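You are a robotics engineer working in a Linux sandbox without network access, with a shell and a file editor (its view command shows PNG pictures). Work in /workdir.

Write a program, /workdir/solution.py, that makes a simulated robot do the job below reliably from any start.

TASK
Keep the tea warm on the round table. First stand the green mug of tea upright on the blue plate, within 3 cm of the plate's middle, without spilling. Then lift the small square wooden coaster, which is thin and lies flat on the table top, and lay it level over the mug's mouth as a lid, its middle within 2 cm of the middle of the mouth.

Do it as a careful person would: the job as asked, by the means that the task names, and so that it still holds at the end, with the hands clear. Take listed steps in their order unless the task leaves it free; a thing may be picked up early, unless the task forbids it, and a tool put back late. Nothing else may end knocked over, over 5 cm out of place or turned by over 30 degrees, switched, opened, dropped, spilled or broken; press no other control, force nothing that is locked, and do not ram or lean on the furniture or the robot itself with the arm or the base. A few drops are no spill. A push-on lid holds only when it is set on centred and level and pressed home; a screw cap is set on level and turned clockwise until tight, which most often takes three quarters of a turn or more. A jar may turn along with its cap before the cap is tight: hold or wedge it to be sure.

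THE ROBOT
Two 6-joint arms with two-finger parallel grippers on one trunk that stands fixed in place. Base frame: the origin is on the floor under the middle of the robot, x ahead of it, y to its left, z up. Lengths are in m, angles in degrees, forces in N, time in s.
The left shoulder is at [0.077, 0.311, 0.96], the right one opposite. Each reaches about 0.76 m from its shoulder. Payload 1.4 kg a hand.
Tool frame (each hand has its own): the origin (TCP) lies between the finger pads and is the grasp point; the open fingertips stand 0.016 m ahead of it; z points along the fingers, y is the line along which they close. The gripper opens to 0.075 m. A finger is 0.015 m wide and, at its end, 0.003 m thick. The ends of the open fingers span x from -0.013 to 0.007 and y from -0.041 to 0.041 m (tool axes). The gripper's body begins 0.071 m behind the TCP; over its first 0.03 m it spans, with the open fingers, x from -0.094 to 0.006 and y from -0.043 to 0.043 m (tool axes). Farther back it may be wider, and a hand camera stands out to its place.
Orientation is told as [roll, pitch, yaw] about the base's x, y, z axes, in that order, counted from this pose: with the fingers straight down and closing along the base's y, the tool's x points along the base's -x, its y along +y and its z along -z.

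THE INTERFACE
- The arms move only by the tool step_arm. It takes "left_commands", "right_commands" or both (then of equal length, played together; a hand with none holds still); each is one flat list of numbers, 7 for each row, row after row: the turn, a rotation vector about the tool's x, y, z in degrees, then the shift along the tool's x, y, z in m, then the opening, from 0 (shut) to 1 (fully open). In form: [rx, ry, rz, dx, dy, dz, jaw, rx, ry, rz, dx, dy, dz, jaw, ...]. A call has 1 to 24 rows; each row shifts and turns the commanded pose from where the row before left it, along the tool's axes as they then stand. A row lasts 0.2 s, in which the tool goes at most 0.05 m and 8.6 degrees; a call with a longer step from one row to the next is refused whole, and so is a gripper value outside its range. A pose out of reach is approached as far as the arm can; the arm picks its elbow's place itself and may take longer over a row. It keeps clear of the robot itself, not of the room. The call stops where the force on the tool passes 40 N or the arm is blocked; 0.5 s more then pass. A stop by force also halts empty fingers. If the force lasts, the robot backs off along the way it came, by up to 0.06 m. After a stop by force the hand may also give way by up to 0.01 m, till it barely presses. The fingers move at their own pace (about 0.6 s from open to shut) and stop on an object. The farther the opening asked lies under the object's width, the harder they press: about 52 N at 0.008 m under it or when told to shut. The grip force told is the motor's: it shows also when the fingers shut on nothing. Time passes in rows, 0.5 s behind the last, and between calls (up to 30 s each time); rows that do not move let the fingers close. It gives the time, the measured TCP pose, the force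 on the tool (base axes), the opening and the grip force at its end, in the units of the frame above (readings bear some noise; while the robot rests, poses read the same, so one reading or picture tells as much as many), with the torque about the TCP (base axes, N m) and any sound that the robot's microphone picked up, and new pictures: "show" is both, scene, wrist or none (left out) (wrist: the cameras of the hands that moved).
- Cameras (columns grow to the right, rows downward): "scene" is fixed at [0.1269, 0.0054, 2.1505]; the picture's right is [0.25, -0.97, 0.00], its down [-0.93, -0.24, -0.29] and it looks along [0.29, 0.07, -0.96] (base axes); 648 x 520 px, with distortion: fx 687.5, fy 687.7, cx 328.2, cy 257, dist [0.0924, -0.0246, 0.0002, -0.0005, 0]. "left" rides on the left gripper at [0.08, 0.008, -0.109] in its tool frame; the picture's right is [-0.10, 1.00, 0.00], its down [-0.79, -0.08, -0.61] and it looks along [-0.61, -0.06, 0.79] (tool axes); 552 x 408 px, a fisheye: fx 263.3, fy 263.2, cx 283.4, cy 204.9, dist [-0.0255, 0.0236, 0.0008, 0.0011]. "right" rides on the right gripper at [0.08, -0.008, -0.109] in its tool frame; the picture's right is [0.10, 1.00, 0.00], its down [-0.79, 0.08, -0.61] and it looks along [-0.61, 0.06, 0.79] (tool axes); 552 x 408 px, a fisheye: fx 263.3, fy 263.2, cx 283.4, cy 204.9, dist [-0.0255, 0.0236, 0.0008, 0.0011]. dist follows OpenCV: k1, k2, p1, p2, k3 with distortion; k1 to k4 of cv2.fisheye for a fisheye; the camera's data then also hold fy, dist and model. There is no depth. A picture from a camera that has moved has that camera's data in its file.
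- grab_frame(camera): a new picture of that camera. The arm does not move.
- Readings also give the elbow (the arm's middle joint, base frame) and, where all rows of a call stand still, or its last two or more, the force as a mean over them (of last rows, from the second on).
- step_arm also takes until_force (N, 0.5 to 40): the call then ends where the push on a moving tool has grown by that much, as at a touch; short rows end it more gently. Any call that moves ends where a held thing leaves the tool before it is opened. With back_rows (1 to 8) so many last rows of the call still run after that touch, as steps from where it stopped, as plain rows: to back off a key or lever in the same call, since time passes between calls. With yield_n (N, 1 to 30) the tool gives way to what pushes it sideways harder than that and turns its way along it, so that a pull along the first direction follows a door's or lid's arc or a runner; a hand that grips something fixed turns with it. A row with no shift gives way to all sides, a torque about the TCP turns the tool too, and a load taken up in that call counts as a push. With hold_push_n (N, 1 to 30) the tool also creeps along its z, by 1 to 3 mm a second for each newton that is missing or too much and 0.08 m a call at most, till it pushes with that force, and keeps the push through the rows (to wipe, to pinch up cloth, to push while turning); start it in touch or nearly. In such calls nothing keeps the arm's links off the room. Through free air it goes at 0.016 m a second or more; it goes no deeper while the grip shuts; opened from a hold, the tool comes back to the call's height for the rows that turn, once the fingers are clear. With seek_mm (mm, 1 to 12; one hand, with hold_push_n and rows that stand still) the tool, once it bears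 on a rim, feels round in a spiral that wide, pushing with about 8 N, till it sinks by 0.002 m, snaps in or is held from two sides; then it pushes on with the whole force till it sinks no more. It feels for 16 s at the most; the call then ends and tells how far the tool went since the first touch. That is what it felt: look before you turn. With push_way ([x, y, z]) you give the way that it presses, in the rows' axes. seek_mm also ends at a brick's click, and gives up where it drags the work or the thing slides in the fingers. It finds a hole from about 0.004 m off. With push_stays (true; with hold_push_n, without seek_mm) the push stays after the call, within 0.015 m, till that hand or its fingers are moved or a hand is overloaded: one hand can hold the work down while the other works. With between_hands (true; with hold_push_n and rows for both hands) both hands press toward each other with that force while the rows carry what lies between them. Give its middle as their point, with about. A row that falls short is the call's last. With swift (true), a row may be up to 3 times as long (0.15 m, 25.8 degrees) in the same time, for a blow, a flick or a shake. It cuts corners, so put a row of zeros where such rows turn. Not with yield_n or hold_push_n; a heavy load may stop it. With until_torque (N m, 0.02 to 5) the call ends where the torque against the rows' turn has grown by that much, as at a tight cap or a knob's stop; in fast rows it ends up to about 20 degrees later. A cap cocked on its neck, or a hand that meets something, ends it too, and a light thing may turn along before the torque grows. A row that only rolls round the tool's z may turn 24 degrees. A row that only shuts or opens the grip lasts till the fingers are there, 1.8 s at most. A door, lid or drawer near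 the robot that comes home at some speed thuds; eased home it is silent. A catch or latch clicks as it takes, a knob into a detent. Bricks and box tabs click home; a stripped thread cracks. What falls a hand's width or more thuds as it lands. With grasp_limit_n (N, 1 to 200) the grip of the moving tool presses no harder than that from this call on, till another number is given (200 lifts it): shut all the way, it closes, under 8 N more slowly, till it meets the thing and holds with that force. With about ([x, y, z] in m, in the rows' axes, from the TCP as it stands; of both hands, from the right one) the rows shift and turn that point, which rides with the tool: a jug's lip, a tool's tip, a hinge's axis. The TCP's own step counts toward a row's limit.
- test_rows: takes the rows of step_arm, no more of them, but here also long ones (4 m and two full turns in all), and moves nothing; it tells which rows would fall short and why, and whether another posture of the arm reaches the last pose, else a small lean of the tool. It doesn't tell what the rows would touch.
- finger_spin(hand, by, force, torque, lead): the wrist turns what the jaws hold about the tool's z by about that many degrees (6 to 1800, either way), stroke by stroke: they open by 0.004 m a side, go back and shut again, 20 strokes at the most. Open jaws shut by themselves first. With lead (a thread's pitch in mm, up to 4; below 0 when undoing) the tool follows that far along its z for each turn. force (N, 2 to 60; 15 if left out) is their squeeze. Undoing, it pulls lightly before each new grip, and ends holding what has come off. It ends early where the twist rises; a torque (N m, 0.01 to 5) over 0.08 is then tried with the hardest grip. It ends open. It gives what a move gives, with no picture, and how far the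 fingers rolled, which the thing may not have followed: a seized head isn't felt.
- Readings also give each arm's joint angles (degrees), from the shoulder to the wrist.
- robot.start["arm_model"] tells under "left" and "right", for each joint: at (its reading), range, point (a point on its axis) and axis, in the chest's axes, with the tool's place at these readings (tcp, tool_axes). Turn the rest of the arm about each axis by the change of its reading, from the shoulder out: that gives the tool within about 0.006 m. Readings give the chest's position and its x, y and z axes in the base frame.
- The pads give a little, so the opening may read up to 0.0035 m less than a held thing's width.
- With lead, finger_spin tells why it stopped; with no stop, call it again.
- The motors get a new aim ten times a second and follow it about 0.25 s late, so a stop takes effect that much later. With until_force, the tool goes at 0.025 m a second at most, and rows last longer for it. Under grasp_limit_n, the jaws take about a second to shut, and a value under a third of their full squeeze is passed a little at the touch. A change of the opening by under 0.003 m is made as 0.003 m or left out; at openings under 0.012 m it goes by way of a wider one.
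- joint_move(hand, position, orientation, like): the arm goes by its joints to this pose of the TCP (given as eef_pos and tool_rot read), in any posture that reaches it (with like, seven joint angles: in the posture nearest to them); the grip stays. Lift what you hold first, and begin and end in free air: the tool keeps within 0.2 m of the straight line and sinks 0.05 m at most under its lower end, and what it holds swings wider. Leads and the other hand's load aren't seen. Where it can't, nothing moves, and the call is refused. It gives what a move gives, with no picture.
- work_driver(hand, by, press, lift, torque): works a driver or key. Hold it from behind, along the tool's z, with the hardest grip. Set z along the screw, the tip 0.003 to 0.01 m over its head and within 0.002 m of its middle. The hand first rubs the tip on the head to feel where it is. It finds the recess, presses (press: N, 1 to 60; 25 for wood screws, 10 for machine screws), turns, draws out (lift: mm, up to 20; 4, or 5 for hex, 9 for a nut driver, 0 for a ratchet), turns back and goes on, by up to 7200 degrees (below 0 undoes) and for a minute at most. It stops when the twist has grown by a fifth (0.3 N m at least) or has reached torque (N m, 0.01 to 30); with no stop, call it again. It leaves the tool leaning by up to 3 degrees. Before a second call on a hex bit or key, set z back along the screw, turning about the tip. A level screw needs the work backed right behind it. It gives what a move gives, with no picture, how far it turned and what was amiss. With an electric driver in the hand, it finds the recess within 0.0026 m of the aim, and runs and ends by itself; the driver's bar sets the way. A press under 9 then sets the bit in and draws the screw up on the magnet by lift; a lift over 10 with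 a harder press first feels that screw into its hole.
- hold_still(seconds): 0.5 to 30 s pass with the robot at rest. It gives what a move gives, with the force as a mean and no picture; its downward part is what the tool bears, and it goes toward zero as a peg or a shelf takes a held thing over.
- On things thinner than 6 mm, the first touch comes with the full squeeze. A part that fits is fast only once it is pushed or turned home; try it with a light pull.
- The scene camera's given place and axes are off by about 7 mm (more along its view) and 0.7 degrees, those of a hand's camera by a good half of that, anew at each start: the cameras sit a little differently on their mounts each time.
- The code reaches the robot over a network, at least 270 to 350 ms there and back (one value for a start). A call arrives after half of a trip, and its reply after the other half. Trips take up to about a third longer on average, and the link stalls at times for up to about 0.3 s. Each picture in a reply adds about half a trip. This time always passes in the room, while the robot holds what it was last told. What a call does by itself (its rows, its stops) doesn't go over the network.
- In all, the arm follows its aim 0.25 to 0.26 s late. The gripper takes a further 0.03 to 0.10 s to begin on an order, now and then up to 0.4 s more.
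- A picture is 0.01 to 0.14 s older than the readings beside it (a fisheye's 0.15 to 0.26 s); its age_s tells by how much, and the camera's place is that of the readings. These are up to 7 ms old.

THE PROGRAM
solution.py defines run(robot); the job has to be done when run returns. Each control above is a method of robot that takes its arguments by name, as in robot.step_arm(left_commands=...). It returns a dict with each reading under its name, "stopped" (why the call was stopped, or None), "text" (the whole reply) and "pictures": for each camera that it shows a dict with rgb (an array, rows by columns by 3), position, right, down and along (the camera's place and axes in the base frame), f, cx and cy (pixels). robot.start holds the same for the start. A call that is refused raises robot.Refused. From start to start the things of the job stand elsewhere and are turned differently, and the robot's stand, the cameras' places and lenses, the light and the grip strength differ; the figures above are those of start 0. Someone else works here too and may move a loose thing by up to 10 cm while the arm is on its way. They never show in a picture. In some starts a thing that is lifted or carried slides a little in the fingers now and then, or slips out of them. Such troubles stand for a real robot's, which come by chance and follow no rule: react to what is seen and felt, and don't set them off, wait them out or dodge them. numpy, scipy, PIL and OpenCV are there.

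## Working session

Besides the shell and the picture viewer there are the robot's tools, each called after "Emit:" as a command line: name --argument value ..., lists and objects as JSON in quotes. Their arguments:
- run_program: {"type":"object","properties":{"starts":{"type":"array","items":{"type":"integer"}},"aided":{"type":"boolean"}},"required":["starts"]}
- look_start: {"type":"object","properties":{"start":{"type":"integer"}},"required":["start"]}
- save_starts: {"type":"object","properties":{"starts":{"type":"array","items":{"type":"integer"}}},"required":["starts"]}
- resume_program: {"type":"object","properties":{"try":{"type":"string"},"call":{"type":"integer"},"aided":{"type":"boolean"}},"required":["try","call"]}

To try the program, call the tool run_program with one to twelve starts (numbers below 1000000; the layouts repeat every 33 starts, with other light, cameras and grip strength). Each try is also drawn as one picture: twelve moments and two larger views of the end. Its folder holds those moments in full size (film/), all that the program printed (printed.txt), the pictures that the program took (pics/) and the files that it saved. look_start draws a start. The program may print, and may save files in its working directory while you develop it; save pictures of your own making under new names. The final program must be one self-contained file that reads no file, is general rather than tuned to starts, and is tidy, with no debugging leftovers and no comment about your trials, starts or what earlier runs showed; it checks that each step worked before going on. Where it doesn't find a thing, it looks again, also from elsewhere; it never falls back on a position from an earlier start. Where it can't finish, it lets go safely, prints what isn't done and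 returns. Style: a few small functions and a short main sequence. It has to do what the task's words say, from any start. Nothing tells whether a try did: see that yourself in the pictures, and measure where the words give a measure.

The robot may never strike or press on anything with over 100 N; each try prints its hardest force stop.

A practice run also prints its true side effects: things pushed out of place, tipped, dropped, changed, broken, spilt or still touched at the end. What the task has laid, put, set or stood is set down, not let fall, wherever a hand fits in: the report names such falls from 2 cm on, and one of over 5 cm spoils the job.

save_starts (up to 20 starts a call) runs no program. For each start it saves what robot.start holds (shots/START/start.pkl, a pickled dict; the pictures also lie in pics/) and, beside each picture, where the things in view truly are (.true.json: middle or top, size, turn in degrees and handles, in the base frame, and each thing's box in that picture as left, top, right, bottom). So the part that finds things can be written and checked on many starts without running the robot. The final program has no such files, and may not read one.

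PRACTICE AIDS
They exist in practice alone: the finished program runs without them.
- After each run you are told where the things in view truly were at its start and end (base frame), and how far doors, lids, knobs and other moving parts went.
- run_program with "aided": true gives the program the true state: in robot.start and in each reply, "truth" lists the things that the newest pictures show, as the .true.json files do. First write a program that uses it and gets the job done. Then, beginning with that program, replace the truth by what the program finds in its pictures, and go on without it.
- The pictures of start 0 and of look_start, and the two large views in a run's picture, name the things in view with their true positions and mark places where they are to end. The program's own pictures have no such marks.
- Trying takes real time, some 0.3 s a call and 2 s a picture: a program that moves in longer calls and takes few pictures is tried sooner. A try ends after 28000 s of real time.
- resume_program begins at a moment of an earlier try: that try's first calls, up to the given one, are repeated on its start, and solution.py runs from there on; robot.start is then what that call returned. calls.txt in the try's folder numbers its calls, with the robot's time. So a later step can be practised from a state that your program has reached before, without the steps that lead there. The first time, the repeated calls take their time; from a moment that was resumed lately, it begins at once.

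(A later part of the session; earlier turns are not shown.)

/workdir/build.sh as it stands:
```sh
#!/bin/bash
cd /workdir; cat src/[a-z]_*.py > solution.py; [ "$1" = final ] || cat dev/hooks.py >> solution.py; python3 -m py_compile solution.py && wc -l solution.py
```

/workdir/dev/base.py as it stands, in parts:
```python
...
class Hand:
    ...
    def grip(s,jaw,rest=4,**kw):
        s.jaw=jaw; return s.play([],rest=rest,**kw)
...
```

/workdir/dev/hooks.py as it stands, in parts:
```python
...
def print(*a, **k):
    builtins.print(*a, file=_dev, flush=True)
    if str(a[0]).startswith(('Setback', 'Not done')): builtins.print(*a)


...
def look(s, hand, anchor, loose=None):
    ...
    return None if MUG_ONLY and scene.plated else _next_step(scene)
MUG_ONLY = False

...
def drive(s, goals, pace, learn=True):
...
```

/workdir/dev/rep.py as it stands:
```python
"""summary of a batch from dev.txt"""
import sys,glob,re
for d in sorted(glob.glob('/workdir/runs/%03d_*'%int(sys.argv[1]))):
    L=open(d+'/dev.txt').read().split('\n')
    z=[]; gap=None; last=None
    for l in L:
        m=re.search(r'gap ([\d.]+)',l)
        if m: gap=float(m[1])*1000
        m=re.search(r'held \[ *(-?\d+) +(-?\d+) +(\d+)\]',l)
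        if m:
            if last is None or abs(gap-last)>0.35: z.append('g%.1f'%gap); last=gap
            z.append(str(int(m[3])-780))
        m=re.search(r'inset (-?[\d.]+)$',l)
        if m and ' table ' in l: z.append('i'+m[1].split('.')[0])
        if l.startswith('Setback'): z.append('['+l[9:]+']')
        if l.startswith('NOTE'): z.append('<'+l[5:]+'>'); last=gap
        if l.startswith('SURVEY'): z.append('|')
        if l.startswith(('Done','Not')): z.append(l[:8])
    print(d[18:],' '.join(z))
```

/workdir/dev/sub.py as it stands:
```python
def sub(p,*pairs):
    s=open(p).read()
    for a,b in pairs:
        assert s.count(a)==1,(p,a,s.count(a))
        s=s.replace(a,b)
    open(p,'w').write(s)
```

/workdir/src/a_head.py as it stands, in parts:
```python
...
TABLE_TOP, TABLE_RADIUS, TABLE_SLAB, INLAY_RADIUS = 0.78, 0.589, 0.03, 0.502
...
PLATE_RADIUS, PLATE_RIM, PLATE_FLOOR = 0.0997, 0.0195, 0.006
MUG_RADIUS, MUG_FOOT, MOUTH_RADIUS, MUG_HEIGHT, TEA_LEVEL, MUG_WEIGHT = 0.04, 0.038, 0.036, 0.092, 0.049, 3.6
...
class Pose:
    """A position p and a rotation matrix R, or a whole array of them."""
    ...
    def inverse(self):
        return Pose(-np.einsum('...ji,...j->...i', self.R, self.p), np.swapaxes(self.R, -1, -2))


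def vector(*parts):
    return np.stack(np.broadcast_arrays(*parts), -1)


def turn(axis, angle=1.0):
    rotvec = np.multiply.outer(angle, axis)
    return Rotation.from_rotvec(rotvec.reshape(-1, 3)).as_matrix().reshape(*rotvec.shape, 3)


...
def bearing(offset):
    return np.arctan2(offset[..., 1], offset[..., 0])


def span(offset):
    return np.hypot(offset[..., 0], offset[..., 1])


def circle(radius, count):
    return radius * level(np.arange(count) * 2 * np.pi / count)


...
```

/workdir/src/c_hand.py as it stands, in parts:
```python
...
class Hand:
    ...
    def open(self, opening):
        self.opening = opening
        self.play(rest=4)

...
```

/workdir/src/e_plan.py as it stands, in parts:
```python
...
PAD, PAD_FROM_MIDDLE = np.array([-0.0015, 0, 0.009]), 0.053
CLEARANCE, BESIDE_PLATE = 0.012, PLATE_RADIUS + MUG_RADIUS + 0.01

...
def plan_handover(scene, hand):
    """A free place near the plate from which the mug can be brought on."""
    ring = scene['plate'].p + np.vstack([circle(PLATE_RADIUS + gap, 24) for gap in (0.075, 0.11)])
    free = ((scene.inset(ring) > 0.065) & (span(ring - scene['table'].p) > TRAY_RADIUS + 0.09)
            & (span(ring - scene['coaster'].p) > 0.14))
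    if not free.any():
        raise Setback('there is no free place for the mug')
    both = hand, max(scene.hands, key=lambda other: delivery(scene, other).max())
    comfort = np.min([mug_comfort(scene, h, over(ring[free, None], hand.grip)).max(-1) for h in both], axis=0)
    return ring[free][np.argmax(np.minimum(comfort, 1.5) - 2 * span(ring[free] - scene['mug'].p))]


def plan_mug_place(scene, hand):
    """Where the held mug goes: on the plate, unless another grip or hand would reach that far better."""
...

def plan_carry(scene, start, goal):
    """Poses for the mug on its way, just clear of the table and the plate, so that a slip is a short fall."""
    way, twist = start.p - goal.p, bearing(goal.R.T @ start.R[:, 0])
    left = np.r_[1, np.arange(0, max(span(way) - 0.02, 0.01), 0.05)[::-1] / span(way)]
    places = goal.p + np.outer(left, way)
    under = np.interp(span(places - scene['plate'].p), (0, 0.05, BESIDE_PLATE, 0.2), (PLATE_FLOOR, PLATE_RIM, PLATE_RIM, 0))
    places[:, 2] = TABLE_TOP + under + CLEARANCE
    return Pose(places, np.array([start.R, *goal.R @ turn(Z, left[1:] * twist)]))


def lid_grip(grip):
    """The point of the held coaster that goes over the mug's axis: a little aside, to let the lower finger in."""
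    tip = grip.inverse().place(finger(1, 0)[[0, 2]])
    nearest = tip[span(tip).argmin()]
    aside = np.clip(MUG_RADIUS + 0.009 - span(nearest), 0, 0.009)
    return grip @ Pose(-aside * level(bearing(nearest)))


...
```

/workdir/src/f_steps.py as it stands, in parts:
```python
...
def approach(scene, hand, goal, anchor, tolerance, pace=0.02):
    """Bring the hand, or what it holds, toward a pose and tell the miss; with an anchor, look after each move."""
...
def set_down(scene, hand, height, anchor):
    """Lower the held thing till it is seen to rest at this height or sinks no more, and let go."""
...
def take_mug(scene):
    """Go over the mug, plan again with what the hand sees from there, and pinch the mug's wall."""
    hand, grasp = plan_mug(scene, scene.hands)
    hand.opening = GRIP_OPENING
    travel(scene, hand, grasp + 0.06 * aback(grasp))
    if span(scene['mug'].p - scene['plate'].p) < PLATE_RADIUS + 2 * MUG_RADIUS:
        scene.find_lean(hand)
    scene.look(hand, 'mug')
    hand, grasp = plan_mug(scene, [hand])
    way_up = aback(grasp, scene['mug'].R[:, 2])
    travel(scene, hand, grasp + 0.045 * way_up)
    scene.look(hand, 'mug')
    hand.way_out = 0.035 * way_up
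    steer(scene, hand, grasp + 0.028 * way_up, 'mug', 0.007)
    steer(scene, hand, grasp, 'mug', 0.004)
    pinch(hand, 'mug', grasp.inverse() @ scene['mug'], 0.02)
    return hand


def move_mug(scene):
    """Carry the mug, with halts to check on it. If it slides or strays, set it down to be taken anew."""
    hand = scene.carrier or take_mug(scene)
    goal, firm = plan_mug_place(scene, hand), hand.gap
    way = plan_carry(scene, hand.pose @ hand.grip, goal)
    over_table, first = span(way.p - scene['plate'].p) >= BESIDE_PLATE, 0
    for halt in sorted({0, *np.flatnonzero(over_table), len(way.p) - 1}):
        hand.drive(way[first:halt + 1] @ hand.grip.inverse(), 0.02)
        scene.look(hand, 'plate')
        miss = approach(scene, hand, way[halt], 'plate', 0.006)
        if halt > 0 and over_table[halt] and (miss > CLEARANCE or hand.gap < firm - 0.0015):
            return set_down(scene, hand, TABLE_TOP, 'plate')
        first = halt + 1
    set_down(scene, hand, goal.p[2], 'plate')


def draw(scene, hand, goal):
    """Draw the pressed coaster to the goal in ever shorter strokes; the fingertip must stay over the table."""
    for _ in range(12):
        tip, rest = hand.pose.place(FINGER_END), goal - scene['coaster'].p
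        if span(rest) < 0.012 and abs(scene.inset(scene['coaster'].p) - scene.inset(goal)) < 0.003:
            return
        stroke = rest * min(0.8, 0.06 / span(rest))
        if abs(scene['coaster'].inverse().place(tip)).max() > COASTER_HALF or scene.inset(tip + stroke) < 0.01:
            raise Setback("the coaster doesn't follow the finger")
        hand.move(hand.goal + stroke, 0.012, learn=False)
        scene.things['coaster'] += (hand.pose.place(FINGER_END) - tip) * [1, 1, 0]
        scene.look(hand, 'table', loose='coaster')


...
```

View /workdir/dev/a.png

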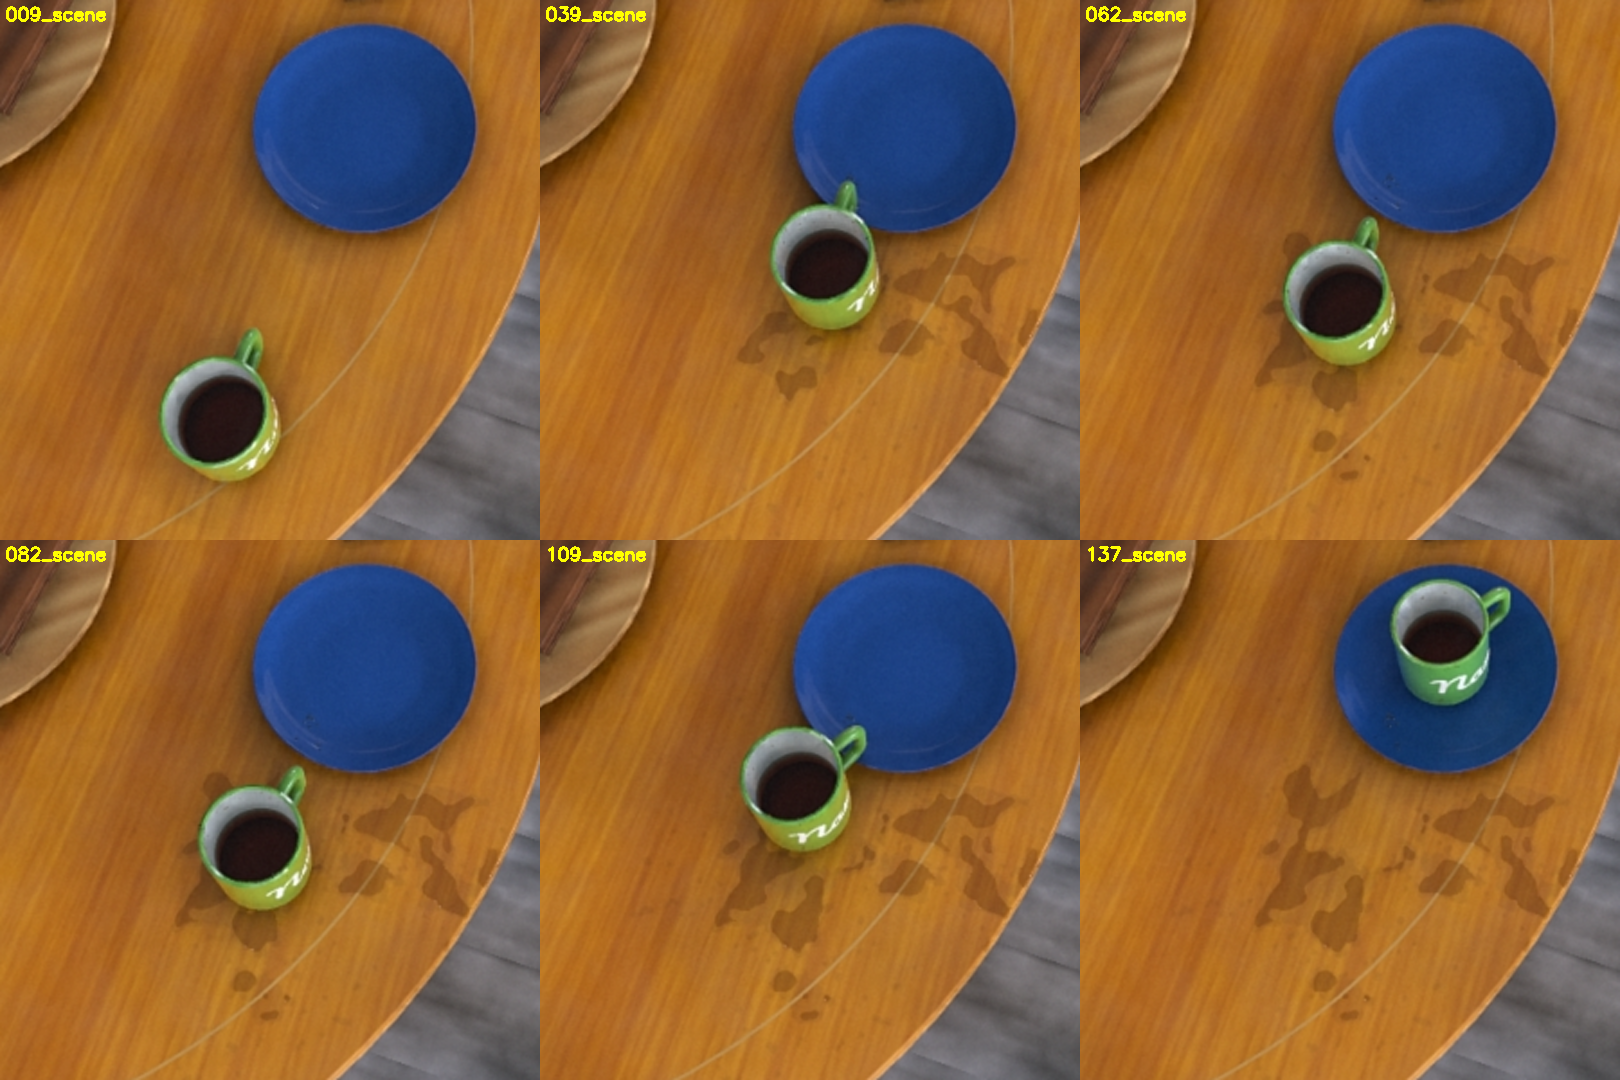

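```bash
cd /workdir && cat > /tmp/e3.py <<'EOF'
import sys; sys.path.insert(0,'/workdir/dev')
from sub import sub
s=open('src/e_plan.py').read()
a=s.index('def plan_carry'); b=s.index('def lid_grip')
s=s[:a]+'''def plan_carry(scene, start, goal):
    """The legs of the mug's way: up, on to the plate's side, and over its rim. All are low, so a fall is short."""
    way, twist = start.p - goal.p, bearing(goal.R.T @ start.R[:, 0])
    left = np.r_[1, np.arange(0, max(span(way) - 0.005, 0.01), 0.02)[::-1] / span(way)]
    places = goal.p + np.outer(left, way)
    apart = span(places - scene['plate'].p)
    under = np.interp(apart, (0, 0.05, BESIDE_PLATE - 0.02, BESIDE_PLATE - 0.005), (PLATE_FLOOR, PLATE_RIM, PLATE_RIM, 0))
    places[:, 2] = TABLE_TOP + under + CLEARANCE
    poses = Pose(places, np.array([start.R, *goal.R @ turn(Z, left[1:] * twist)]))
    rise = np.argmax(under > 0)
    return [poses[leg] for leg in np.split(np.arange(len(left)), [1, rise] if rise > 2 else [1])]


'''+s[b:]
open('src/e_plan.py','w').write(s)
sub('src/e_plan.py',
('CLEARANCE, BESIDE_PLATE = 0.012, PLATE_RADIUS + MUG_RADIUS + 0.01','CLEARANCE, BESIDE_PLATE = 0.012, PLATE_RADIUS + 2 * MUG_RADIUS'),
("np.vstack([circle(PLATE_RADIUS + gap, 24) for gap in (0.075, 0.11)])","np.vstack([circle(BESIDE_PLATE + more, 24) for more in (0, 0.03)])"))
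s=open('src/f_steps.py').read()
a=s.index('def move_mug'); b=s.index('def draw')
s=s[:a]+'''def move_mug(scene):
    """Carry the mug, with halts to check on it. If it slides or strays, set it down to be taken anew."""
    hand = scene.carrier or take_mug(scene)
    firm = hand.gap - 0.0015
    for leg in plan_carry(scene, hand.pose @ hand.grip, plan_mug_place(scene, hand)):
        hand.drive(leg @ hand.grip.inverse(), 0.021)
        scene.look(hand, 'plate')
        if hand.gap < firm or approach(scene, hand, leg[-1], 'plate', 0.006) > 0.015 or hand.gap < firm:
            break
    on_plate = span(scene['mug'].p - scene['plate'].p) < PLATE_RADIUS
    set_down(scene, hand, TABLE_TOP + PLATE_FLOOR * on_plate, 'plate')


'''+s[b:]
open('src/f_steps.py','w').write(s)
sub('src/f_steps.py',("< PLATE_RADIUS + 2 * MUG_RADIUS:","< BESIDE_PLATE:"))
EOF
python3 /tmp/e3.py && cat > dev/t36.py <<'EOF'
import sys; sys.path.insert(0,'/workdir/dev')
from lib import *
sc={'plate':Pose(vector(0.6,0,0.78))}
for s,g in (((0.6,0.3),(0.6,0)),((0.6,0.21),(0.6,0)),((0.6,0.178),(0.6,0)),((0.6,0.145),(0.6,0)),((0.6,0.03),(0.6,0)),((0.6,0.003),(0.6,0)),((0.6,0.33),(0.6,0.18)),((0.6,0.22),(0.42,0))):
    print(s,g)
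    for leg in plan_carry(sc,Pose(vector(*s,0.78)),Pose(vector(*g,0.78))):
        print('   ',' '.join('%d/%d'%(1000*span(p-sc['plate'].p),round(1000*(p[2]-0.78))) for p in leg.p))
EOF
python3 dev/t36.py; sed -i 's/^MUG_ONLY = False/MUG_ONLY = True/' dev/hooks.py; ./build.sh
```

```text
(0.6, 0.3) (0.6, 0)
    300/12
    280/12 260/12 240/12 220/12 200/12 180/12
    160/31 140/31 120/31 100/31 80/31 60/31 40/29 20/23 0/18
(0.6, 0.21) (0.6, 0)
    210/12
    200/12 180/12
    160/31 140/31 120/31 100/31 80/31 60/31 40/29 20/23 0/18
(0.6, 0.178) (0.6, 0)
    178/12
    160/31 140/31 120/31 100/31 80/31 60/31 40/29 20/23 0/18
(0.6, 0.145) (0.6, 0)
    145/31
    120/31 100/31 80/31 60/31 40/29 20/23 0/18
(0.6, 0.03) (0.6, 0)
    30/26
    20/23 0/18
(0.6, 0.003) (0.6, 0)
    3/19
    0/18
(0.6, 0.33) (0.6, 0.18)
    330/12
    320/12 300/12 280/12 260/12 240/12 219/12 199/12 180/12
(0.6, 0.22) (0.42, 0)
    220/12
    201/12 187/12 175/12
    163/26 154/31 146/31 141/31 139/31 140/31 143/31 149/31 157/31 168/21 180/12
1276 solution.py
```

Emit:
run_program --starts '[12,21,23,25,31,32,18,19,9,17,29,24]' --aided true

```text
start 12: the program ran to its end; ended at 101 s after 55 calls; force stops 0; side effects: none; picture: runs/026_start12/film.png
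truly, at the start (base frame, m): green mug middle [0.561, 0.208, 0.826], turned -90.0 degrees; waffle plate top [0.546, -0.056, 0.786], turned -5.0 degrees; wooden coaster middle [0.593, -0.24, 0.783], turned -60.0 degrees; side plate middle [0.546, -0.056, 0.79], turned -5.0 degrees
truly, at the end (base frame, m): green mug middle [0.544, -0.076, 0.832], turned -103.0 degrees; waffle plate top [0.546, -0.056, 0.786], turned -5.0 degrees; wooden coaster middle [0.593, -0.24, 0.783], turned -60.0 degrees
truly, parts that move: bamboo turntable turns from 0 (shut) to 360 (open) degrees: 0 at the start, 0 to 0 on the way, 0 at the end

start 21: the program ran to its end; ended at 66 s after 36 calls; force stops 0; side effects: none; picture: runs/026_start21/film.png
truly, at the start (base frame, m): green mug middle [0.565, 0.166, 0.826], turned -90.0 degrees; waffle plate top [0.617, -0.024, 0.786], turned -78.0 degrees; wooden coaster middle [0.51, -0.276, 0.783], turned 96.0 degrees; side plate middle [0.617, -0.024, 0.79], turned -78.0 degrees
truly, at the end (base frame, m): green mug middle [0.619, -0.043, 0.832], turned -101.0 degrees; waffle plate top [0.617, -0.024, 0.786], turned -78.0 degrees; wooden coaster middle [0.51, -0.276, 0.783], turned 96.0 degrees
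truly, parts that move: bamboo turntable turns from 0 (shut) to 360 (open) degrees: 0 at the start, 0 to 0 on the way, 0 at the end

start 23: the program ran to its end; ended at 66 s after 36 calls; force stops 0; side effects: none; picture: runs/026_start23/film.png
truly, at the start (base frame, m): green mug middle [0.637, 0.17, 0.826], turned -90.0 degrees; waffle plate top [0.672, -0.013, 0.786], turned 180.0 degrees; wooden coaster middle [0.549, -0.225, 0.783], turned 138.0 degrees
truly, at the end (base frame, m): green mug middle [0.674, -0.031, 0.832], turned -96.0 degrees; waffle plate top [0.672, -0.013, 0.786], turned 180.0 degrees; wooden coaster middle [0.549, -0.225, 0.783], turned 138.0 degrees
truly, parts that move: bamboo turntable turns from 0 (shut) to 360 (open) degrees: 0 at the start, 0 to 0 on the way, 0 at the end

start 25: the program ran to its end; ended at 67 s after 36 calls; force stops 0; side effects: none; picture: runs/026_start25/film.png
truly, at the start (base frame, m): green mug middle [0.697, 0.2, 0.826], turned -90.0 degrees; waffle plate top [0.618, -0.087, 0.786], turned 6.0 degrees; wooden coaster middle [0.638, -0.271, 0.783], turned 170.0 degrees; side plate middle [0.618, -0.087, 0.79], turned 6.0 degrees
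truly, at the end (base frame, m): green mug middle [0.616, -0.103, 0.832], turned -112.0 degrees; waffle plate top [0.618, -0.087, 0.786], turned 6.0 degrees; wooden coaster middle [0.638, -0.271, 0.783], turned 170.0 degrees
truly, parts that move: bamboo turntable turns from 0 (shut) to 360 (open) degrees: 0 at the start, 0 to 0 on the way, 0 at the end

start 31: the program ran to its end; ended at 114 s after 63 calls; force stops 0; side effects: none; picture: runs/026_start31/film.png
truly, at the start (base frame, m): green mug middle [0.648, 0.232, 0.826], turned -90.0 degrees; waffle plate top [0.691, -0.048, 0.786], turned 165.0 degrees; wooden coaster middle [0.663, -0.248, 0.783], turned 59.0 degrees
truly, at the end (base frame, m): green mug middle [0.692, -0.054, 0.832], turned -133.0 degrees; waffle plate top [0.691, -0.048, 0.786], turned 165.0 degrees; wooden coaster middle [0.663, -0.248, 0.783], turned 59.0 degrees
truly, parts that move: bamboo turntable turns from 0 (shut) to 360 (open) degrees: 0 at the start, 0 to 0 on the way, 0 at the end

start 32: the program ran to its end; ended at 79 s after 44 calls; force stops 0; side effects: none; picture: runs/026_start32/film.png
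truly, at the start (base frame, m): green mug middle [0.548, 0.157, 0.826], turned -90.0 degrees; waffle plate top [0.545, -0.067, 0.786], turned 75.0 degrees; wooden coaster middle [0.571, -0.275, 0.783], turned 157.0 degrees; side plate middle [0.545, -0.067, 0.79], turned 75.0 degrees
truly, at the end (base frame, m): green mug middle [0.544, -0.088, 0.832], turned -108.0 degrees; waffle plate top [0.545, -0.067, 0.786], turned 75.0 degrees; wooden coaster middle [0.571, -0.275, 0.783], turned 157.0 degrees
truly, parts that move: bamboo turntable turns from 0 (shut) to 360 (open) degrees: 0 at the start, 0 to 0 on the way, 0 at the end

start 18: the program ran to its end; ended at 238 s after 132 calls; force stops 0; side effects: waffle plate was pushed out of place; something was spilt; picture: runs/026_start18/film.png
truly, at the start (base frame, m): green mug middle [0.562, 0.2, 0.826], turned -90.0 degrees; waffle plate top [0.491, -0.047, 0.786], turned 0.0 degrees; wooden coaster middle [0.562, -0.262, 0.783], turned 156.0 degrees; side plate middle [0.491, -0.047, 0.79], turned 0.0 degrees
truly, at the end (base frame, m): green mug middle [0.438, -0.157, 0.832], turned -120.0 degrees; waffle plate top [0.445, -0.139, 0.786], turned -13.0 degrees; wooden coaster middle [0.562, -0.262, 0.783], turned 156.0 degrees; side plate middle [0.445, -0.139, 0.79], turned -13.0 degrees
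truly, parts that move: bamboo turntable turns from 0 (shut) to 360 (open) degrees: 0 at the start, 0 to 0 on the way, 0 at the end
Setback: the left hand doesn't see the plate where it was
Setback: the mug has left the fingers
Setback: the left hand doesn't see the plate where it was
Setback: the left hand doesn't see the plate where it was

start 19: the program ran to its end; ended at 93 s after 55 calls; force stops 0; side effects: none; picture: runs/026_start19/film.png
truly, at the start (base frame, m): green mug middle [0.511, 0.195, 0.826], turned -90.0 degrees; waffle plate top [0.616, -0.098, 0.786], turned -97.0 degrees; wooden coaster middle [0.565, -0.284, 0.783], turned -87.0 degrees; side plate middle [0.616, -0.098, 0.79], turned -97.0 degrees
truly, at the end (base frame, m): green mug middle [0.61, -0.115, 0.832], turned -120.0 degrees; waffle plate top [0.617, -0.1, 0.786], turned -97.0 degrees; wooden coaster middle [0.565, -0.284, 0.783], turned -87.0 degrees
truly, parts that move: bamboo turntable turns from 0 (shut) to 360 (open) degrees: 0 at the start, 0 to 0 on the way, 0 at the end

start 9: the program ran to its end; ended at 113 s after 61 calls; force stops 0; side effects: none; picture: runs/026_start9/film.png
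truly, at the start (base frame, m): green mug middle [0.642, 0.15, 0.826], turned -90.0 degrees; waffle plate top [0.73, -0.082, 0.786], turned -100.0 degrees; wooden coaster middle [0.573, -0.295, 0.783], turned 173.0 degrees
truly, at the end (base frame, m): green mug middle [0.728, -0.097, 0.832], turned -114.0 degrees; waffle plate top [0.73, -0.082, 0.786], turned -100.0 degrees; wooden coaster middle [0.573, -0.295, 0.783], turned 173.0 degrees
truly, parts that move: bamboo turntable turns from 0 (shut) to 360 (open) degrees: 0 at the start, 0 to 0 on the way, 0 at the end

start 17: the program ran to its end; ended at 111 s after 60 calls; force stops 0; side effects: none; picture: runs/026_start17/film.png
truly, at the start (base frame, m): green mug middle [0.607, 0.138, 0.826], turned -90.0 degrees; waffle plate top [0.65, -0.07, 0.786], turned -90.0 degrees; wooden coaster middle [0.667, -0.251, 0.783], turned -146.0 degrees; side plate middle [0.65, -0.07, 0.79], turned -90.0 degrees
truly, at the end (base frame, m): green mug middle [0.646, -0.084, 0.832], turned -110.0 degrees; waffle plate top [0.65, -0.07, 0.786], turned -90.0 degrees; wooden coaster middle [0.667, -0.251, 0.783], turned -146.0 degrees
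truly, parts that move: bamboo turntable turns from 0 (shut) to 360 (open) degrees: 0 at the start, 0 to 0 on the way, 0 at the end

start 29: the program ran to its end; ended at 113 s after 64 calls; force stops 0; side effects: none; picture: runs/026_start29/film.png
truly, at the start (base frame, m): green mug middle [0.613, 0.167, 0.826], turned -90.0 degrees; waffle plate top [0.644, -0.11, 0.786], turned -71.0 degrees; wooden coaster middle [0.689, -0.34, 0.783], turned -1.0 degrees; side plate middle [0.644, -0.11, 0.79], turned -71.0 degrees
truly, at the end (base frame, m): green mug middle [0.644, -0.124, 0.832], turned -111.0 degrees; waffle plate top [0.644, -0.11, 0.786], turned -71.0 degrees; wooden coaster middle [0.689, -0.34, 0.783], turned -1.0 degrees
truly, parts that move: bamboo turntable turns from 0 (shut) to 360 (open) degrees: 0 at the start, 0 to 0 on the way, 0 at the end

start 24: the program ran to its end; ended at 64 s after 36 calls; force stops 0; side effects: none; picture: runs/026_start24/film.png
truly, at the start (base frame, m): green mug middle [0.663, 0.237, 0.826], turned -90.0 degrees; waffle plate top [0.657, 0.005, 0.786], turned 5.0 degrees; wooden coaster middle [0.659, -0.189, 0.783], turned 73.0 degrees; side plate middle [0.657, 0.005, 0.79], turned 5.0 degrees
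truly, at the end (base frame, m): green mug middle [0.658, -0.012, 0.832], turned -100.0 degrees; waffle plate top [0.657, 0.005, 0.786], turned 5.0 degrees; wooden coaster middle [0.659, -0.189, 0.783], turned 73.0 degrees
truly, parts that move: bamboo turntable turns from 0 (shut) to 360 (open) degrees: 0 at the start, 0 to 0 on the way, 0 at the end
```

```bash
cd /workdir && python3 dev/rep.py 26 | cut -c1-620; grep -n "" runs/026_start18/dev.txt | sed -E 's/ trim \[[^]]*\]//' | cut -c1-290 | sed -n 14,100p
```

```text
start12 | <dip 50 gap 0.0078> g10.9 5 g3.2 4 | <dip 50 gap 0.0070> 8 14 10 18 10 | Done: th
start17 | <dip 58 gap 0.0063> 8 17 9 12 2 | <lean [592 101 780] [0. 0.] 64/109 54/109 23/105 20/105 true tilt 0> <dip 36 gap 0.0074> 8 8 17 9 | Done: th
start18 | <dip 58 gap 0.0074> 7 15 g6.8 9 g3.4 33 [the left hand doesn't see the plate where it was] | 2 0 7 8 [the mug has left the fingers] | <dip 58 gap 0.0068> 7 14 g6.2 19 [the left hand doesn't see the plate where it was] | | <dip 58 gap 0.0065> g5.9 5 12 g5.0 10 g4.3 20 [the left hand doesn't see the plate where it was] | 3 9 15 3 | <dip 58 gap 0.0065> 10 10 20 9 | Done: th
start19 | <dip 37 gap 0.0067> 6 5 3 3 4 4 5 3 3 12 11 10 14 10 | Done: th
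start21 | <dip 42 gap 0.0082> 6 12 12 17 19 10 | Done: th
start23 | <dip 37 gap 0.0070> 1 9 11 18 21 9 | Done: th
start24 | <dip 42 gap 0.0081> 3 17 10 19 16 10 | Done: th
start25 | <dip 36 gap 0.0084> 4 16 6 7 19 9 | Done: th
start29 | <dip 58 gap 0.0076> 7 16 11 8 9 3 | <lean [570  53 780] [0. 0.] 88/126 89/126 18/122 17/123 true tilt 0> <dip 53 gap 0.0063> 10 22 12 22 9 | Done: th
start31 | <dip 56 gap 0.0077> 8 17 8 g7.1 9 3 | <dip 37 gap 0.0072> 4 14 g6.0 22 20 12 13 | Done: th
start32 | <dip 52 gap 0.0068> 10 18 10 12 14 24 10 19 8 | Done: th
start9 | <dip 52 gap 0.0073> 12 18 7 4 | <dip 27 gap 0.0083> 5 g7.9 7 13 12 20 8 | Done: th
14:   look 013_left mug err [15 17  0] [ 1.2 -0.3  0.6] chg [0 0 1] miss [-1  1  1] [ 0.1  0.1 -0. ] t165/207 p41/41 m107/133 c16/16|t165/207 p41/41 m107/133 c16/16  
15: 14 t28 l move/drive/drive [581 270 858] miss [0 1 1] F [-0.5, 0.5, 1.6] gap 0.0400  q [ -4.8  37.6  -4.2 114.7  -1.5   0.1]
16:   look 015_left mug err [15 17  1] [ 1.2 -0.3  0.7] chg [0 0 0] miss [0 1 1] [ 0.1 -0.   0. ] t148/175 p30/30 m83/113 c7/7|t148/175 p30/30 m83/113 c7/7  
17: 16 t32 l pinch/pinch/open [581 271 858] miss [0 2 1] F [0.0, 0.2, 2.9] gap 0.0074  q [ -4.9  37.6  -4.3 114.8  -1.    0.1]
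18: 17 t33 l pinch/pinch/relax [582 271 859] miss [0 0 0] F [2.6, 0.4, 0.2] gap 0.0074  q [ -4.9  37.5  -4.2 114.7  -0.9   0.1]
19: 18 t34 l move/drive/drive [582 271 859] miss [1 0 1] F [-8.4, 1.1, -4.6] gap 0.0074  q [ -4.9  37.6  -4.4 114.9  -0.9   0.1]
20:NOTE dip 58 gap 0.0074
21: 19 t36 l move_mug/drive/drive [579 272 865] miss [-3  1 -4] F [1.2, -0.7, -10.2] gap 0.0074  q [ -4.8  37.2  -5.6 117.4  -1.    0.1]
22:   look 020_left plate err [13 16 -2] [ 1.4 -0.2  0.8] chg [-2 -1 -3] miss [-5  0 -6] [0.1 1.1 0.2] t148/177 p33/33 c7/7|t147/176 p33/33 c7/7|m72/95|m73/96|m31/99|m60/107|m34/63|m35/63 held [573 234 787] tilt [-0.  1.] grip [ 40 -38  65] 
23: 21 t38 l move/drive/drive [584 273 875] miss [1 1 5] F [-7.9, 2.1, -3.2] gap 0.0074  q [ -5.   37.4  -8.7 119.5   0.6   1. ]
24:   look 022_left plate err [12 16 -1] [ 1.3 -0.3  1.1] chg [0 1 1] miss [0 2 3] [ 0.2 -0.3  0.3] t148/182 p30/30 c5/5|t147/182 p30/30 c5/5|m75/95|m75/95|m59/107|m59/107|m34/67|m33/63 held [580 239 795] tilt [-0.6 -0.6] grip [ 40 -38  65] 
25: 23 t42 l move_mug/drive/drive [563 178 867] miss [-2 -1 -2] F [3.0, -0.3, -3.8] gap 0.0068  q [-15.7  38.1  -8.1 119.4  -0.1   0.8]
26:   look 024_left plate err [13 19  0] [ 1.5 -0.4  0.7] chg [1 3 1] miss [-1  2 -1] [ 0.1  0.3 -0.5] t184/236 p53/53 c30/39|t184/237 p53/53 c31/39|m72/97|m72/97|m62/106|m61/106|m29/62|m29/62 held [558 144 789] tilt [-1.7  0.7] grip [ 36 -40  69] 
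27: 25 t47 l move_mug/drive/drive [548  22 896] miss [21 19 18] F [-8.8, 10.0, -2.2] gap 0.0034  q [-33.6  48.4 -31.6 131.2   4.6   2.6]
28:   look 026_left plate err [13 19  0] [ 1.5 -0.4  0.7] chg [0 0 0] miss [17 13 17] [ 1.3 -4.1  1.3] t70/137 p0/53 c12/23|t70/139 p0/54 c13/23 held [530 -14 813] tilt [-4.1 -1.4] grip [ 36 -40  69] 
29:Setback: the left hand doesn't see the plate where it was
30: 27 t52 l travel/drive/drive [559 276 917] miss [-2  1 -6] F [6.2, 0.5, -3.2] gap 0.0031  q [ -4.8  30.3  -6.8 125.5  -0.8   0.4]
31:SURVEY {'table': ([978, -5, 780], 0), 'plate': ([460, -120, 780], 0), 'mug': ([530, -14, 813], -119), 'coaster': ([577, -243, 780], 66)} inset 123 p87/87 c40/56
32:TRUTH {'green mug': ([0.55, 0.208, 0.852], -77.0, 6), 'waffle plate': ([0.445, -0.139, 0.786], -13.0, None), 'wooden coaster': ([0.562, -0.262, 0.783], 156.0, 0)}
33: 29 t54 l move_mug/drive/drive [566 276 887] miss [ 7  0 17] F [2.6, 1.5, 3.8] gap 0.0031  q [ -4.8  31.6  -1.1 116.3  -0.6   0.5]
34:   look 030_left plate err [11 14 -1] [ 1.3 -0.4  1.4] chg [-2 -5 -1] miss [ 4 -5 16] [-0.1 -2.3  0.7] t148/188 p4/3 c11/11|t149/186 p5/4 c10/10|m26/98|m81/113|m29/104|m29/104|m30/75|m30/75 held [567 238 782] tilt [-0.5 -1.6] grip [ 53 -35  89] 
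35: 31 t57 l move/drive/drive [552 275 887] miss [-3 -1 -7] F [7.9, -1.8, -4.9] gap 0.0031  q [ -3.2  28.2   4.7 112.5  -4.2   0.7]
36:   look 032_left plate err [10 12 -3] [ 1.3 -0.2  1.1] chg [ 0 -1 -2] miss [-3 -3 -9] [-0.2  1.  -0.3] t153/189 p14/14 c14/17|t153/190 p14/14 c14/17|m98/114|m99/114|m34/111|m52/122|m28/116|m38/76 held [558 237 780] tilt [-1.2 -1.1] grip [ 53 -32  92] 
37: 33 t60 l move/drive/drive [552 277 892] miss [-2  0 -3] F [10.5, -0.7, -4.1] gap 0.0031  q [ -2.   27.2   4.8 112.8  -6.4   0.5]
38:   look 034_left plate err [10 12 -3] [ 1.3 -0.3  1.1] chg [ 0  0 -1] miss [-2  1 -4] [ 0.3  0.7 -0.1] t154/193 p15/15 c14/18|t154/193 p15/15 c14/18|m101/114|m101/114|m50/121|m60/122|m29/116|m39/77 held [558 240 787] tilt [-1.7 -0. ] grip [ 53 -31  92] 
39: 35 t62 l move/drive/drive [551 277 891] miss [-2  0 -4] F [2.1, -1.7, -6.0] gap 0.0031  q [ -1.7  27.1   5.1 112.6  -7.1   0.4]
40:   look 036_left plate err [11 12 -3] [ 1.3 -0.2  1.1] chg [0 0 0] miss [-2  0 -4] [ 0.4  0.7 -0.2] t156/195 p17/17 c14/19|t156/195 p17/17 c14/19|m96/114|m96/114|m60/122|m61/122|m31/117|m40/77 held [558 238 788] tilt [-1.8  0.5] grip [ 53 -30  92] 
41: 38 t69 l move_mug/drive/drive [532 103 915] miss [-1 -1  0] F [1.6, -1.0, 0.8] gap 0.0000  q [-23.3  28.4  -1.1 114.3  -0.9  -8.2]
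42:Setback: the mug has left the fingers
43: 39 t70 l withdraw/let_go/relax [532 104 915] miss [0 0 0] F [1.4, -0.7, -1.0] gap 0.0000  q [-23.3  28.3  -1.  114.2  -1.   -8.2]
44: 40 t72 l move/drive/drive [514 106 982] miss [1 1 3] F [-5.1, 2.7, -3.9] gap 0.0000  q [-23.9  22.3  -7.6 126.6  -0.8  -8.5]
45: 41 t75 l travel/drive/drive [ 380  370 1081] miss [0 0 1] F [0.7, -1.2, -0.6] gap 0.0000  q [ 20.1  -1.2  -5.9 165.6 -29.3  50. ]
46: 42 t77 r travel/drive/drive [ 380 -373 1079] miss [ 0 -3 -1] F [-2.3, 1.6, -2.8] gap 0.0750  q [-20.9   1.4  -7.6 164.5  27.5 -50.2]
47:SURVEY {'table': ([978, -5, 780], 0), 'plate': ([460, -120, 780], 0), 'mug': ([530, 139, 780], -87), 'coaster': ([577, -243, 780], 65)} inset 123 m28/33 p87/87 m28/33 c41/56
48:TRUTH {'green mug': ([0.515, 0.105, 0.826], -88.0, 0), 'waffle plate': ([0.445, -0.139, 0.786], -13.0, None), 'wooden coaster': ([0.562, -0.262, 0.783], 156.0, 0)}
49: 44 t81 l travel/drive/drive [509 182 971] miss [0 0 3] F [-3.3, 1.2, -0.3] gap 0.0400  q [-15.7  20.8  -5.7 132.4  -2.6   1.4]
50:   look 045_left mug err [13 17  1] [ 1.2 -0.7  0.7] chg [2 5 4] miss [2 5 7] [-0.3 -0.8 -0.6] t215/350 p67/66 m108/131 c24/35|t215/350 p67/66 m107/131 c24/35  
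51: 46 t84 l travel/drive/drive [518 180 944] miss [0 1 3] F [-2.8, 1.0, -0.5] gap 0.0400  q [-16.5  23.5  -2.4 127.   -1.8   0.7]
52:   look 047_left mug err [14 17  1] [ 1.2 -0.7  0.7] chg [1 0 0] miss [1 1 3] [ 0.1 -0.3 -0.3] t214/336 p61/61 m101/139 c24/36|t214/336 p61/61 m98/139 c24/36  
53: 48 t87 l move/drive/drive [526 178 909] miss [0 1 0] F [1.0, 0.6, 1.7] gap 0.0400  q [-16.6  26.6   1.  120.4  -1.5   0.2]
54:   look 049_left mug err [14 17  1] [ 1.2 -0.7  0.7] chg [1 0 0] miss [0 1 0] [ 0.1 -0.2  0. ] t204/294 p54/54 m94/134 c22/37|t205/294 p54/54 m95/134 c22/37  
55: 50 t90 l move/drive/drive [539 174 857] miss [-1  1  0] F [-1.7, 1.8, 1.2] gap 0.0400  q [-16.6  33.5   2.8 112.3  -1.5   0.2]
56:   look 051_left mug err [14 18  1] [ 1.3 -0.6  0.7] chg [0 0 0] miss [-1  1  0] [0.3 0.2 0.1] t160/197 p45/45 m74/111 c17/38|t160/197 p45/45 m75/111 c17/38  
57: 52 t94 l pinch/pinch/open [539 175 857] miss [-1  2  0] F [-1.7, -0.9, 1.5] gap 0.0068  q [-16.7  33.4   2.9 112.2  -1.2   0.2]
58: 53 t95 l pinch/pinch/relax [539 175 858] miss [0 0 0] F [2.1, 0.2, 1.1] gap 0.0068  q [-16.6  33.4   2.9 112.2  -1.1   0.2]
59: 54 t96 l move/drive/drive [540 175 858] miss [1 0 1] F [-5.0, 1.1, -5.0] gap 0.0068  q [-16.6  33.4   2.7 112.3  -1.3   0.2]
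60:NOTE dip 58 gap 0.0068
61: 55 t98 l move_mug/drive/drive [537 176 866] miss [-3  1 -4] F [1.9, -0.4, -6.5] gap 0.0068  q [-16.6  32.7   1.9 114.5  -1.2   0.1]
62:   look 056_left plate err [14 19  0] [ 1.4 -0.4  0.5] chg [ 0  2 -2] miss [-3  2 -5] [ 0.4  0.7 -0.2] t176/216 p46/46 c17/38|t176/216 p46/46 c17/38|m69/95|m69/95|m36/100|m56/101|m27/63|m32/64 held [526 142 787] tilt [ 1.  -0.2] grip [ 39 -37  66] 
63: 57 t102 l move_mug/drive/drive [519  89 868] miss [-2  1 -1] F [-7.8, 4.2, -4.4] gap 0.0065  q [-27.3  35.1  -2.8 115.8   0.6  -2.2]
64:   look 058_left plate err [14 20  1] [ 1.5 -0.6  0.4] chg [0 1 1] miss [-2  3  1] [ 0.3 -0.1 -0.2] t137/205 p63/63 c17/33|t138/205 p63/63 c17/33|m74/96|m74/96|m33/99|m62/101|m32/63|m32/64 held [504  57 794] tilt [-1.  1.] grip [ 39 -38  64] 
65: 59 t106 l move_mug/drive/drive [484 -93 874] miss [1 1 0] F [-7.7, 7.8, -5.6] gap 0.0062  q [-45.6  57.8 -44.3 135.4   2.7  -4.5]
66:   look 060_left plate err [14 20  1] [ 1.5 -0.6  0.4] chg [0 0 0] miss [1 1 1] [-0.1 -0.1  0.1] t11/45 p59/57 c0/0|t11/45 p59/57 c0/0 held [ 461 -119  799] tilt [-0.1  0.1] grip [ 39 -38  64] 
67:Setback: the left hand doesn't see the plate where it was
68: 61 t111 l travel/drive/drive [520 186 919] miss [-1  3 -3] F [1.9, -0.2, -3.3] gap 0.0050  q [-16.5  25.7  -0.3 124.   -0.7   0.3]
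69:SURVEY {'table': ([978, -5, 780], 0), 'plate': ([460, -120, 780], 0), 'mug': ([461, -119, 799], -110), 'coaster': ([577, -243, 780], 65)} inset 123 p87/87 c43/56
70:TRUTH {'green mug': ([0.498, 0.113, 0.884], -91.0, 3), 'waffle plate': ([0.445, -0.139, 0.786], -13.0, None), 'wooden coaster': ([0.562, -0.262, 0.783], 156.0, 0)}
71: 63 t113 l travel/drive/drive [521 184 919] miss [-1  2 -3] F [0.6, 0.7, -4.7] gap 0.0050  q [-16.6  25.7  -0.2 123.6  -0.8   0.2]
72: 64 t115 l move/drive/drive [538 179 867] miss [-1  1 -2] F [-3.6, 0.8, -3.1] gap 0.0050  q [-16.6  32.8   1.2 115.2  -0.9   0.3]
73: 65 t117 l move/drive/drive [537 179 863] miss [0 0 6] F [-0.9, 0.0, 0.5] gap 0.0050  q [-16.7  32.9   2.1 114.   -0.9   0.3]
74: 66 t118 l move/drive/drive [537 180 862] miss [-1  1  5] F [1.1, 0.1, 4.9] gap 0.0050  q [-16.5  32.9   2.2 114.   -0.8   0.4]
75: 67 t120 l put_back/let_go/relax [537 181 863] miss [0 0 0] F [0.0, 0.1, 0.5] gap 0.0050  q [-16.6  32.9   2.  114.3  -0.7   0.4]
76: 68 t122 l put_back/let_go/open [538 180 863] miss [1 0 1] F [0.3, -0.2, -0.6] gap 0.0400  q [-16.5  32.8   2.1 113.9  -0.7   0.4]
77: 69 t124 l move/drive/drive [521 185 929] miss [2 0 2] F [0.0, 0.9, -2.5] gap 0.0400  q [-16.6  25.   -1.5 125.2  -0.8   0.5]
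78: 70 t128 l travel/drive/drive [ 332  431 1031] miss [2 1 1] F [0.3, -1.2, 0.3] gap 0.0400  q [ 32.  -10.   13.9 155.8 -25.5  47.6]
79: 71 t129 r travel/drive/drive [ 332 -431 1032] miss [ 2 -1  2] F [-0.3, 0.7, 1.0] gap 0.0750  q [-33.3  -6.3  10.3 154.9  24.7 -48.6]
80:SURVEY {'table': ([978, -5, 780], 0), 'plate': ([460, -120, 780], 0), 'mug': ([534, 138, 780], -90), 'coaster': ([577, -243, 780], 65)} inset 123 m26/33 p87/87 m26/33 c40/56
81:TRUTH {'green mug': ([0.519, 0.104, 0.826], -88.0, 0), 'waffle plate': ([0.445, -0.139, 0.786], -13.0, None), 'wooden coaster': ([0.562, -0.262, 0.783], 156.0, 0)}
82: 73 t134 l travel/drive/drive [510 181 969] miss [-2  1  1] F [1.6, 0.4, 0.3] gap 0.0400  q [-17.3  21.5  -5.5 132.3  -0.7  -2.2]
83:   look 074_left mug err [13 17  1] [ 1.2 -0.7  0.5] chg [ 0 -4  0] miss [-2 -3  1] [-0.5  0.  -0.2] t218/352 p65/64 m111/132 c25/36|t218/352 p65/64 m111/132 c25/36  
84: 75 t137 l travel/drive/drive [521 177 945] miss [ 1 -2  5] F [2.0, -1.2, 1.5] gap 0.0400  q [-16.9  24.   -3.4 127.1  -0.7  -1.9]
85:   look 076_left mug err [13 15  1] [ 1.2 -0.7  0.5] chg [-1 -2  0] miss [ 1 -3  5] [-0.4 -0.5 -0.2] t204/324 p58/57 m105/139 c26/37|t204/324 p58/57 m107/139 c26/37  
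86: 77 t140 l move/drive/drive [529 174 909] miss [ 0 -1  0] F [-0.5, 0.5, 2.0] gap 0.0400  q [-16.8  27.7  -0.7 121.3  -0.5  -1.8]
87:   look 078_left mug err [13 15  1] [ 1.2 -0.7  0.4] chg [1 0 0] miss [ 1 -1  0] [-0.   0.1 -0.1] t206/285 p52/52 m97/135 c23/38|t206/285 p52/52 m97/135 c23/38  
88: 79 t144 l move/drive/drive [543 171 858] miss [ 0 -1  1] F [0.6, 0.9, 2.2] gap 0.0400  q [-16.7  34.1   1.6 112.5  -0.5  -1.8]
89:   look 080_left mug err [14 15  1] [ 1.2 -0.6  0.5] chg [0 0 0] miss [ 0 -1  1] [0.  0.  0.1] t167/201 p42/42 m74/113 c18/39|t167/201 p42/42 m73/113 c18/39  
90: 81 t147 l pinch/pinch/open [543 172 857] miss [0 0 0] F [-2.4, 0.7, 2.3] gap 0.0065  q [-16.7  34.1   1.8 112.3  -0.2  -1.7]
91: 82 t148 l pinch/pinch/relax [543 172 858] miss [0 0 0] F [0.6, 0.0, 0.4] gap 0.0065  q [-16.7  34.1   1.8 112.4  -0.2  -1.6]
92: 83 t150 l move/drive/drive [544 172 858] miss [1 0 1] F [-4.4, 1.0, -4.5] gap 0.0065  q [-16.6  34.    1.8 112.2  -0.3  -1.7]
93:NOTE dip 58 gap 0.0065
94: 84 t151 l move_mug/drive/drive [541 173 865] miss [-2  1 -5] F [-0.9, -1.0, -8.3] gap 0.0059  q [-16.7  33.7   0.4 114.9  -0.2  -1.6]
95:   look 085_left plate err [13 18 -1] [ 1.4 -0.4  0.3] chg [ 0  3 -2] miss [-3  4 -7] [ 0.5  1.2 -0.2] t179/218 p43/43 c18/39|t179/219 p42/42 c18/38|m66/96|m67/97|m58/102|m58/102|m33/63|m34/64 held [533 138 785] tilt [0.3 1.3] grip [ 38 -39  67] 
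96: 86 t154 l move/drive/drive [543 176 870] miss [0 2 0] F [8.4, -1.7, -5.7] gap 0.0056  q [-17.2  33.6  -1.2 116.8   1.8  -1.6]
97:   look 087_left plate err [14 20  0] [ 1.4 -0.4  0.6] chg [0 2 0] miss [1 4 0] [0.1 0.1 0.5] t206/247 p40/40 c19/39|t204/247 p40/40 c19/39|m70/97|m70/97|m41/102|m63/102|m30/68|m28/67 held [536 142 792] tilt [-0.1  0. ] grip [ 38 -39  67] 
98: 88 t157 l move_mug/drive/drive [522  87 869] miss [-2  1 -1] F [-9.3, 4.7, -4.9] gap 0.0050  q [-27.8  37.1  -6.5 118.8   1.5  -1.7]
99:   look 089_left plate err [13 20  1] [ 1.6 -0.7  0.3] chg [0 0 1] miss [-3  0  0] [ 0.   0.1 -0.4] t137/208 p60/60 c17/32|t137/209 p60/60 c17/32|m70/100|m71/100|m68/104|m69/104|m29/63|m29/63 held [510  51 790] tilt [-2.8  1.6] grip [ 36 -40  70] 
100: 90 t163 l move_mug/drive/drive [486 -95 880] miss [ 0 -1  2] F [-8.8, 8.8, -5.3] gap 0.0043  q [-45.4  66.4 -63.  148.4   0.6   0.5]
```

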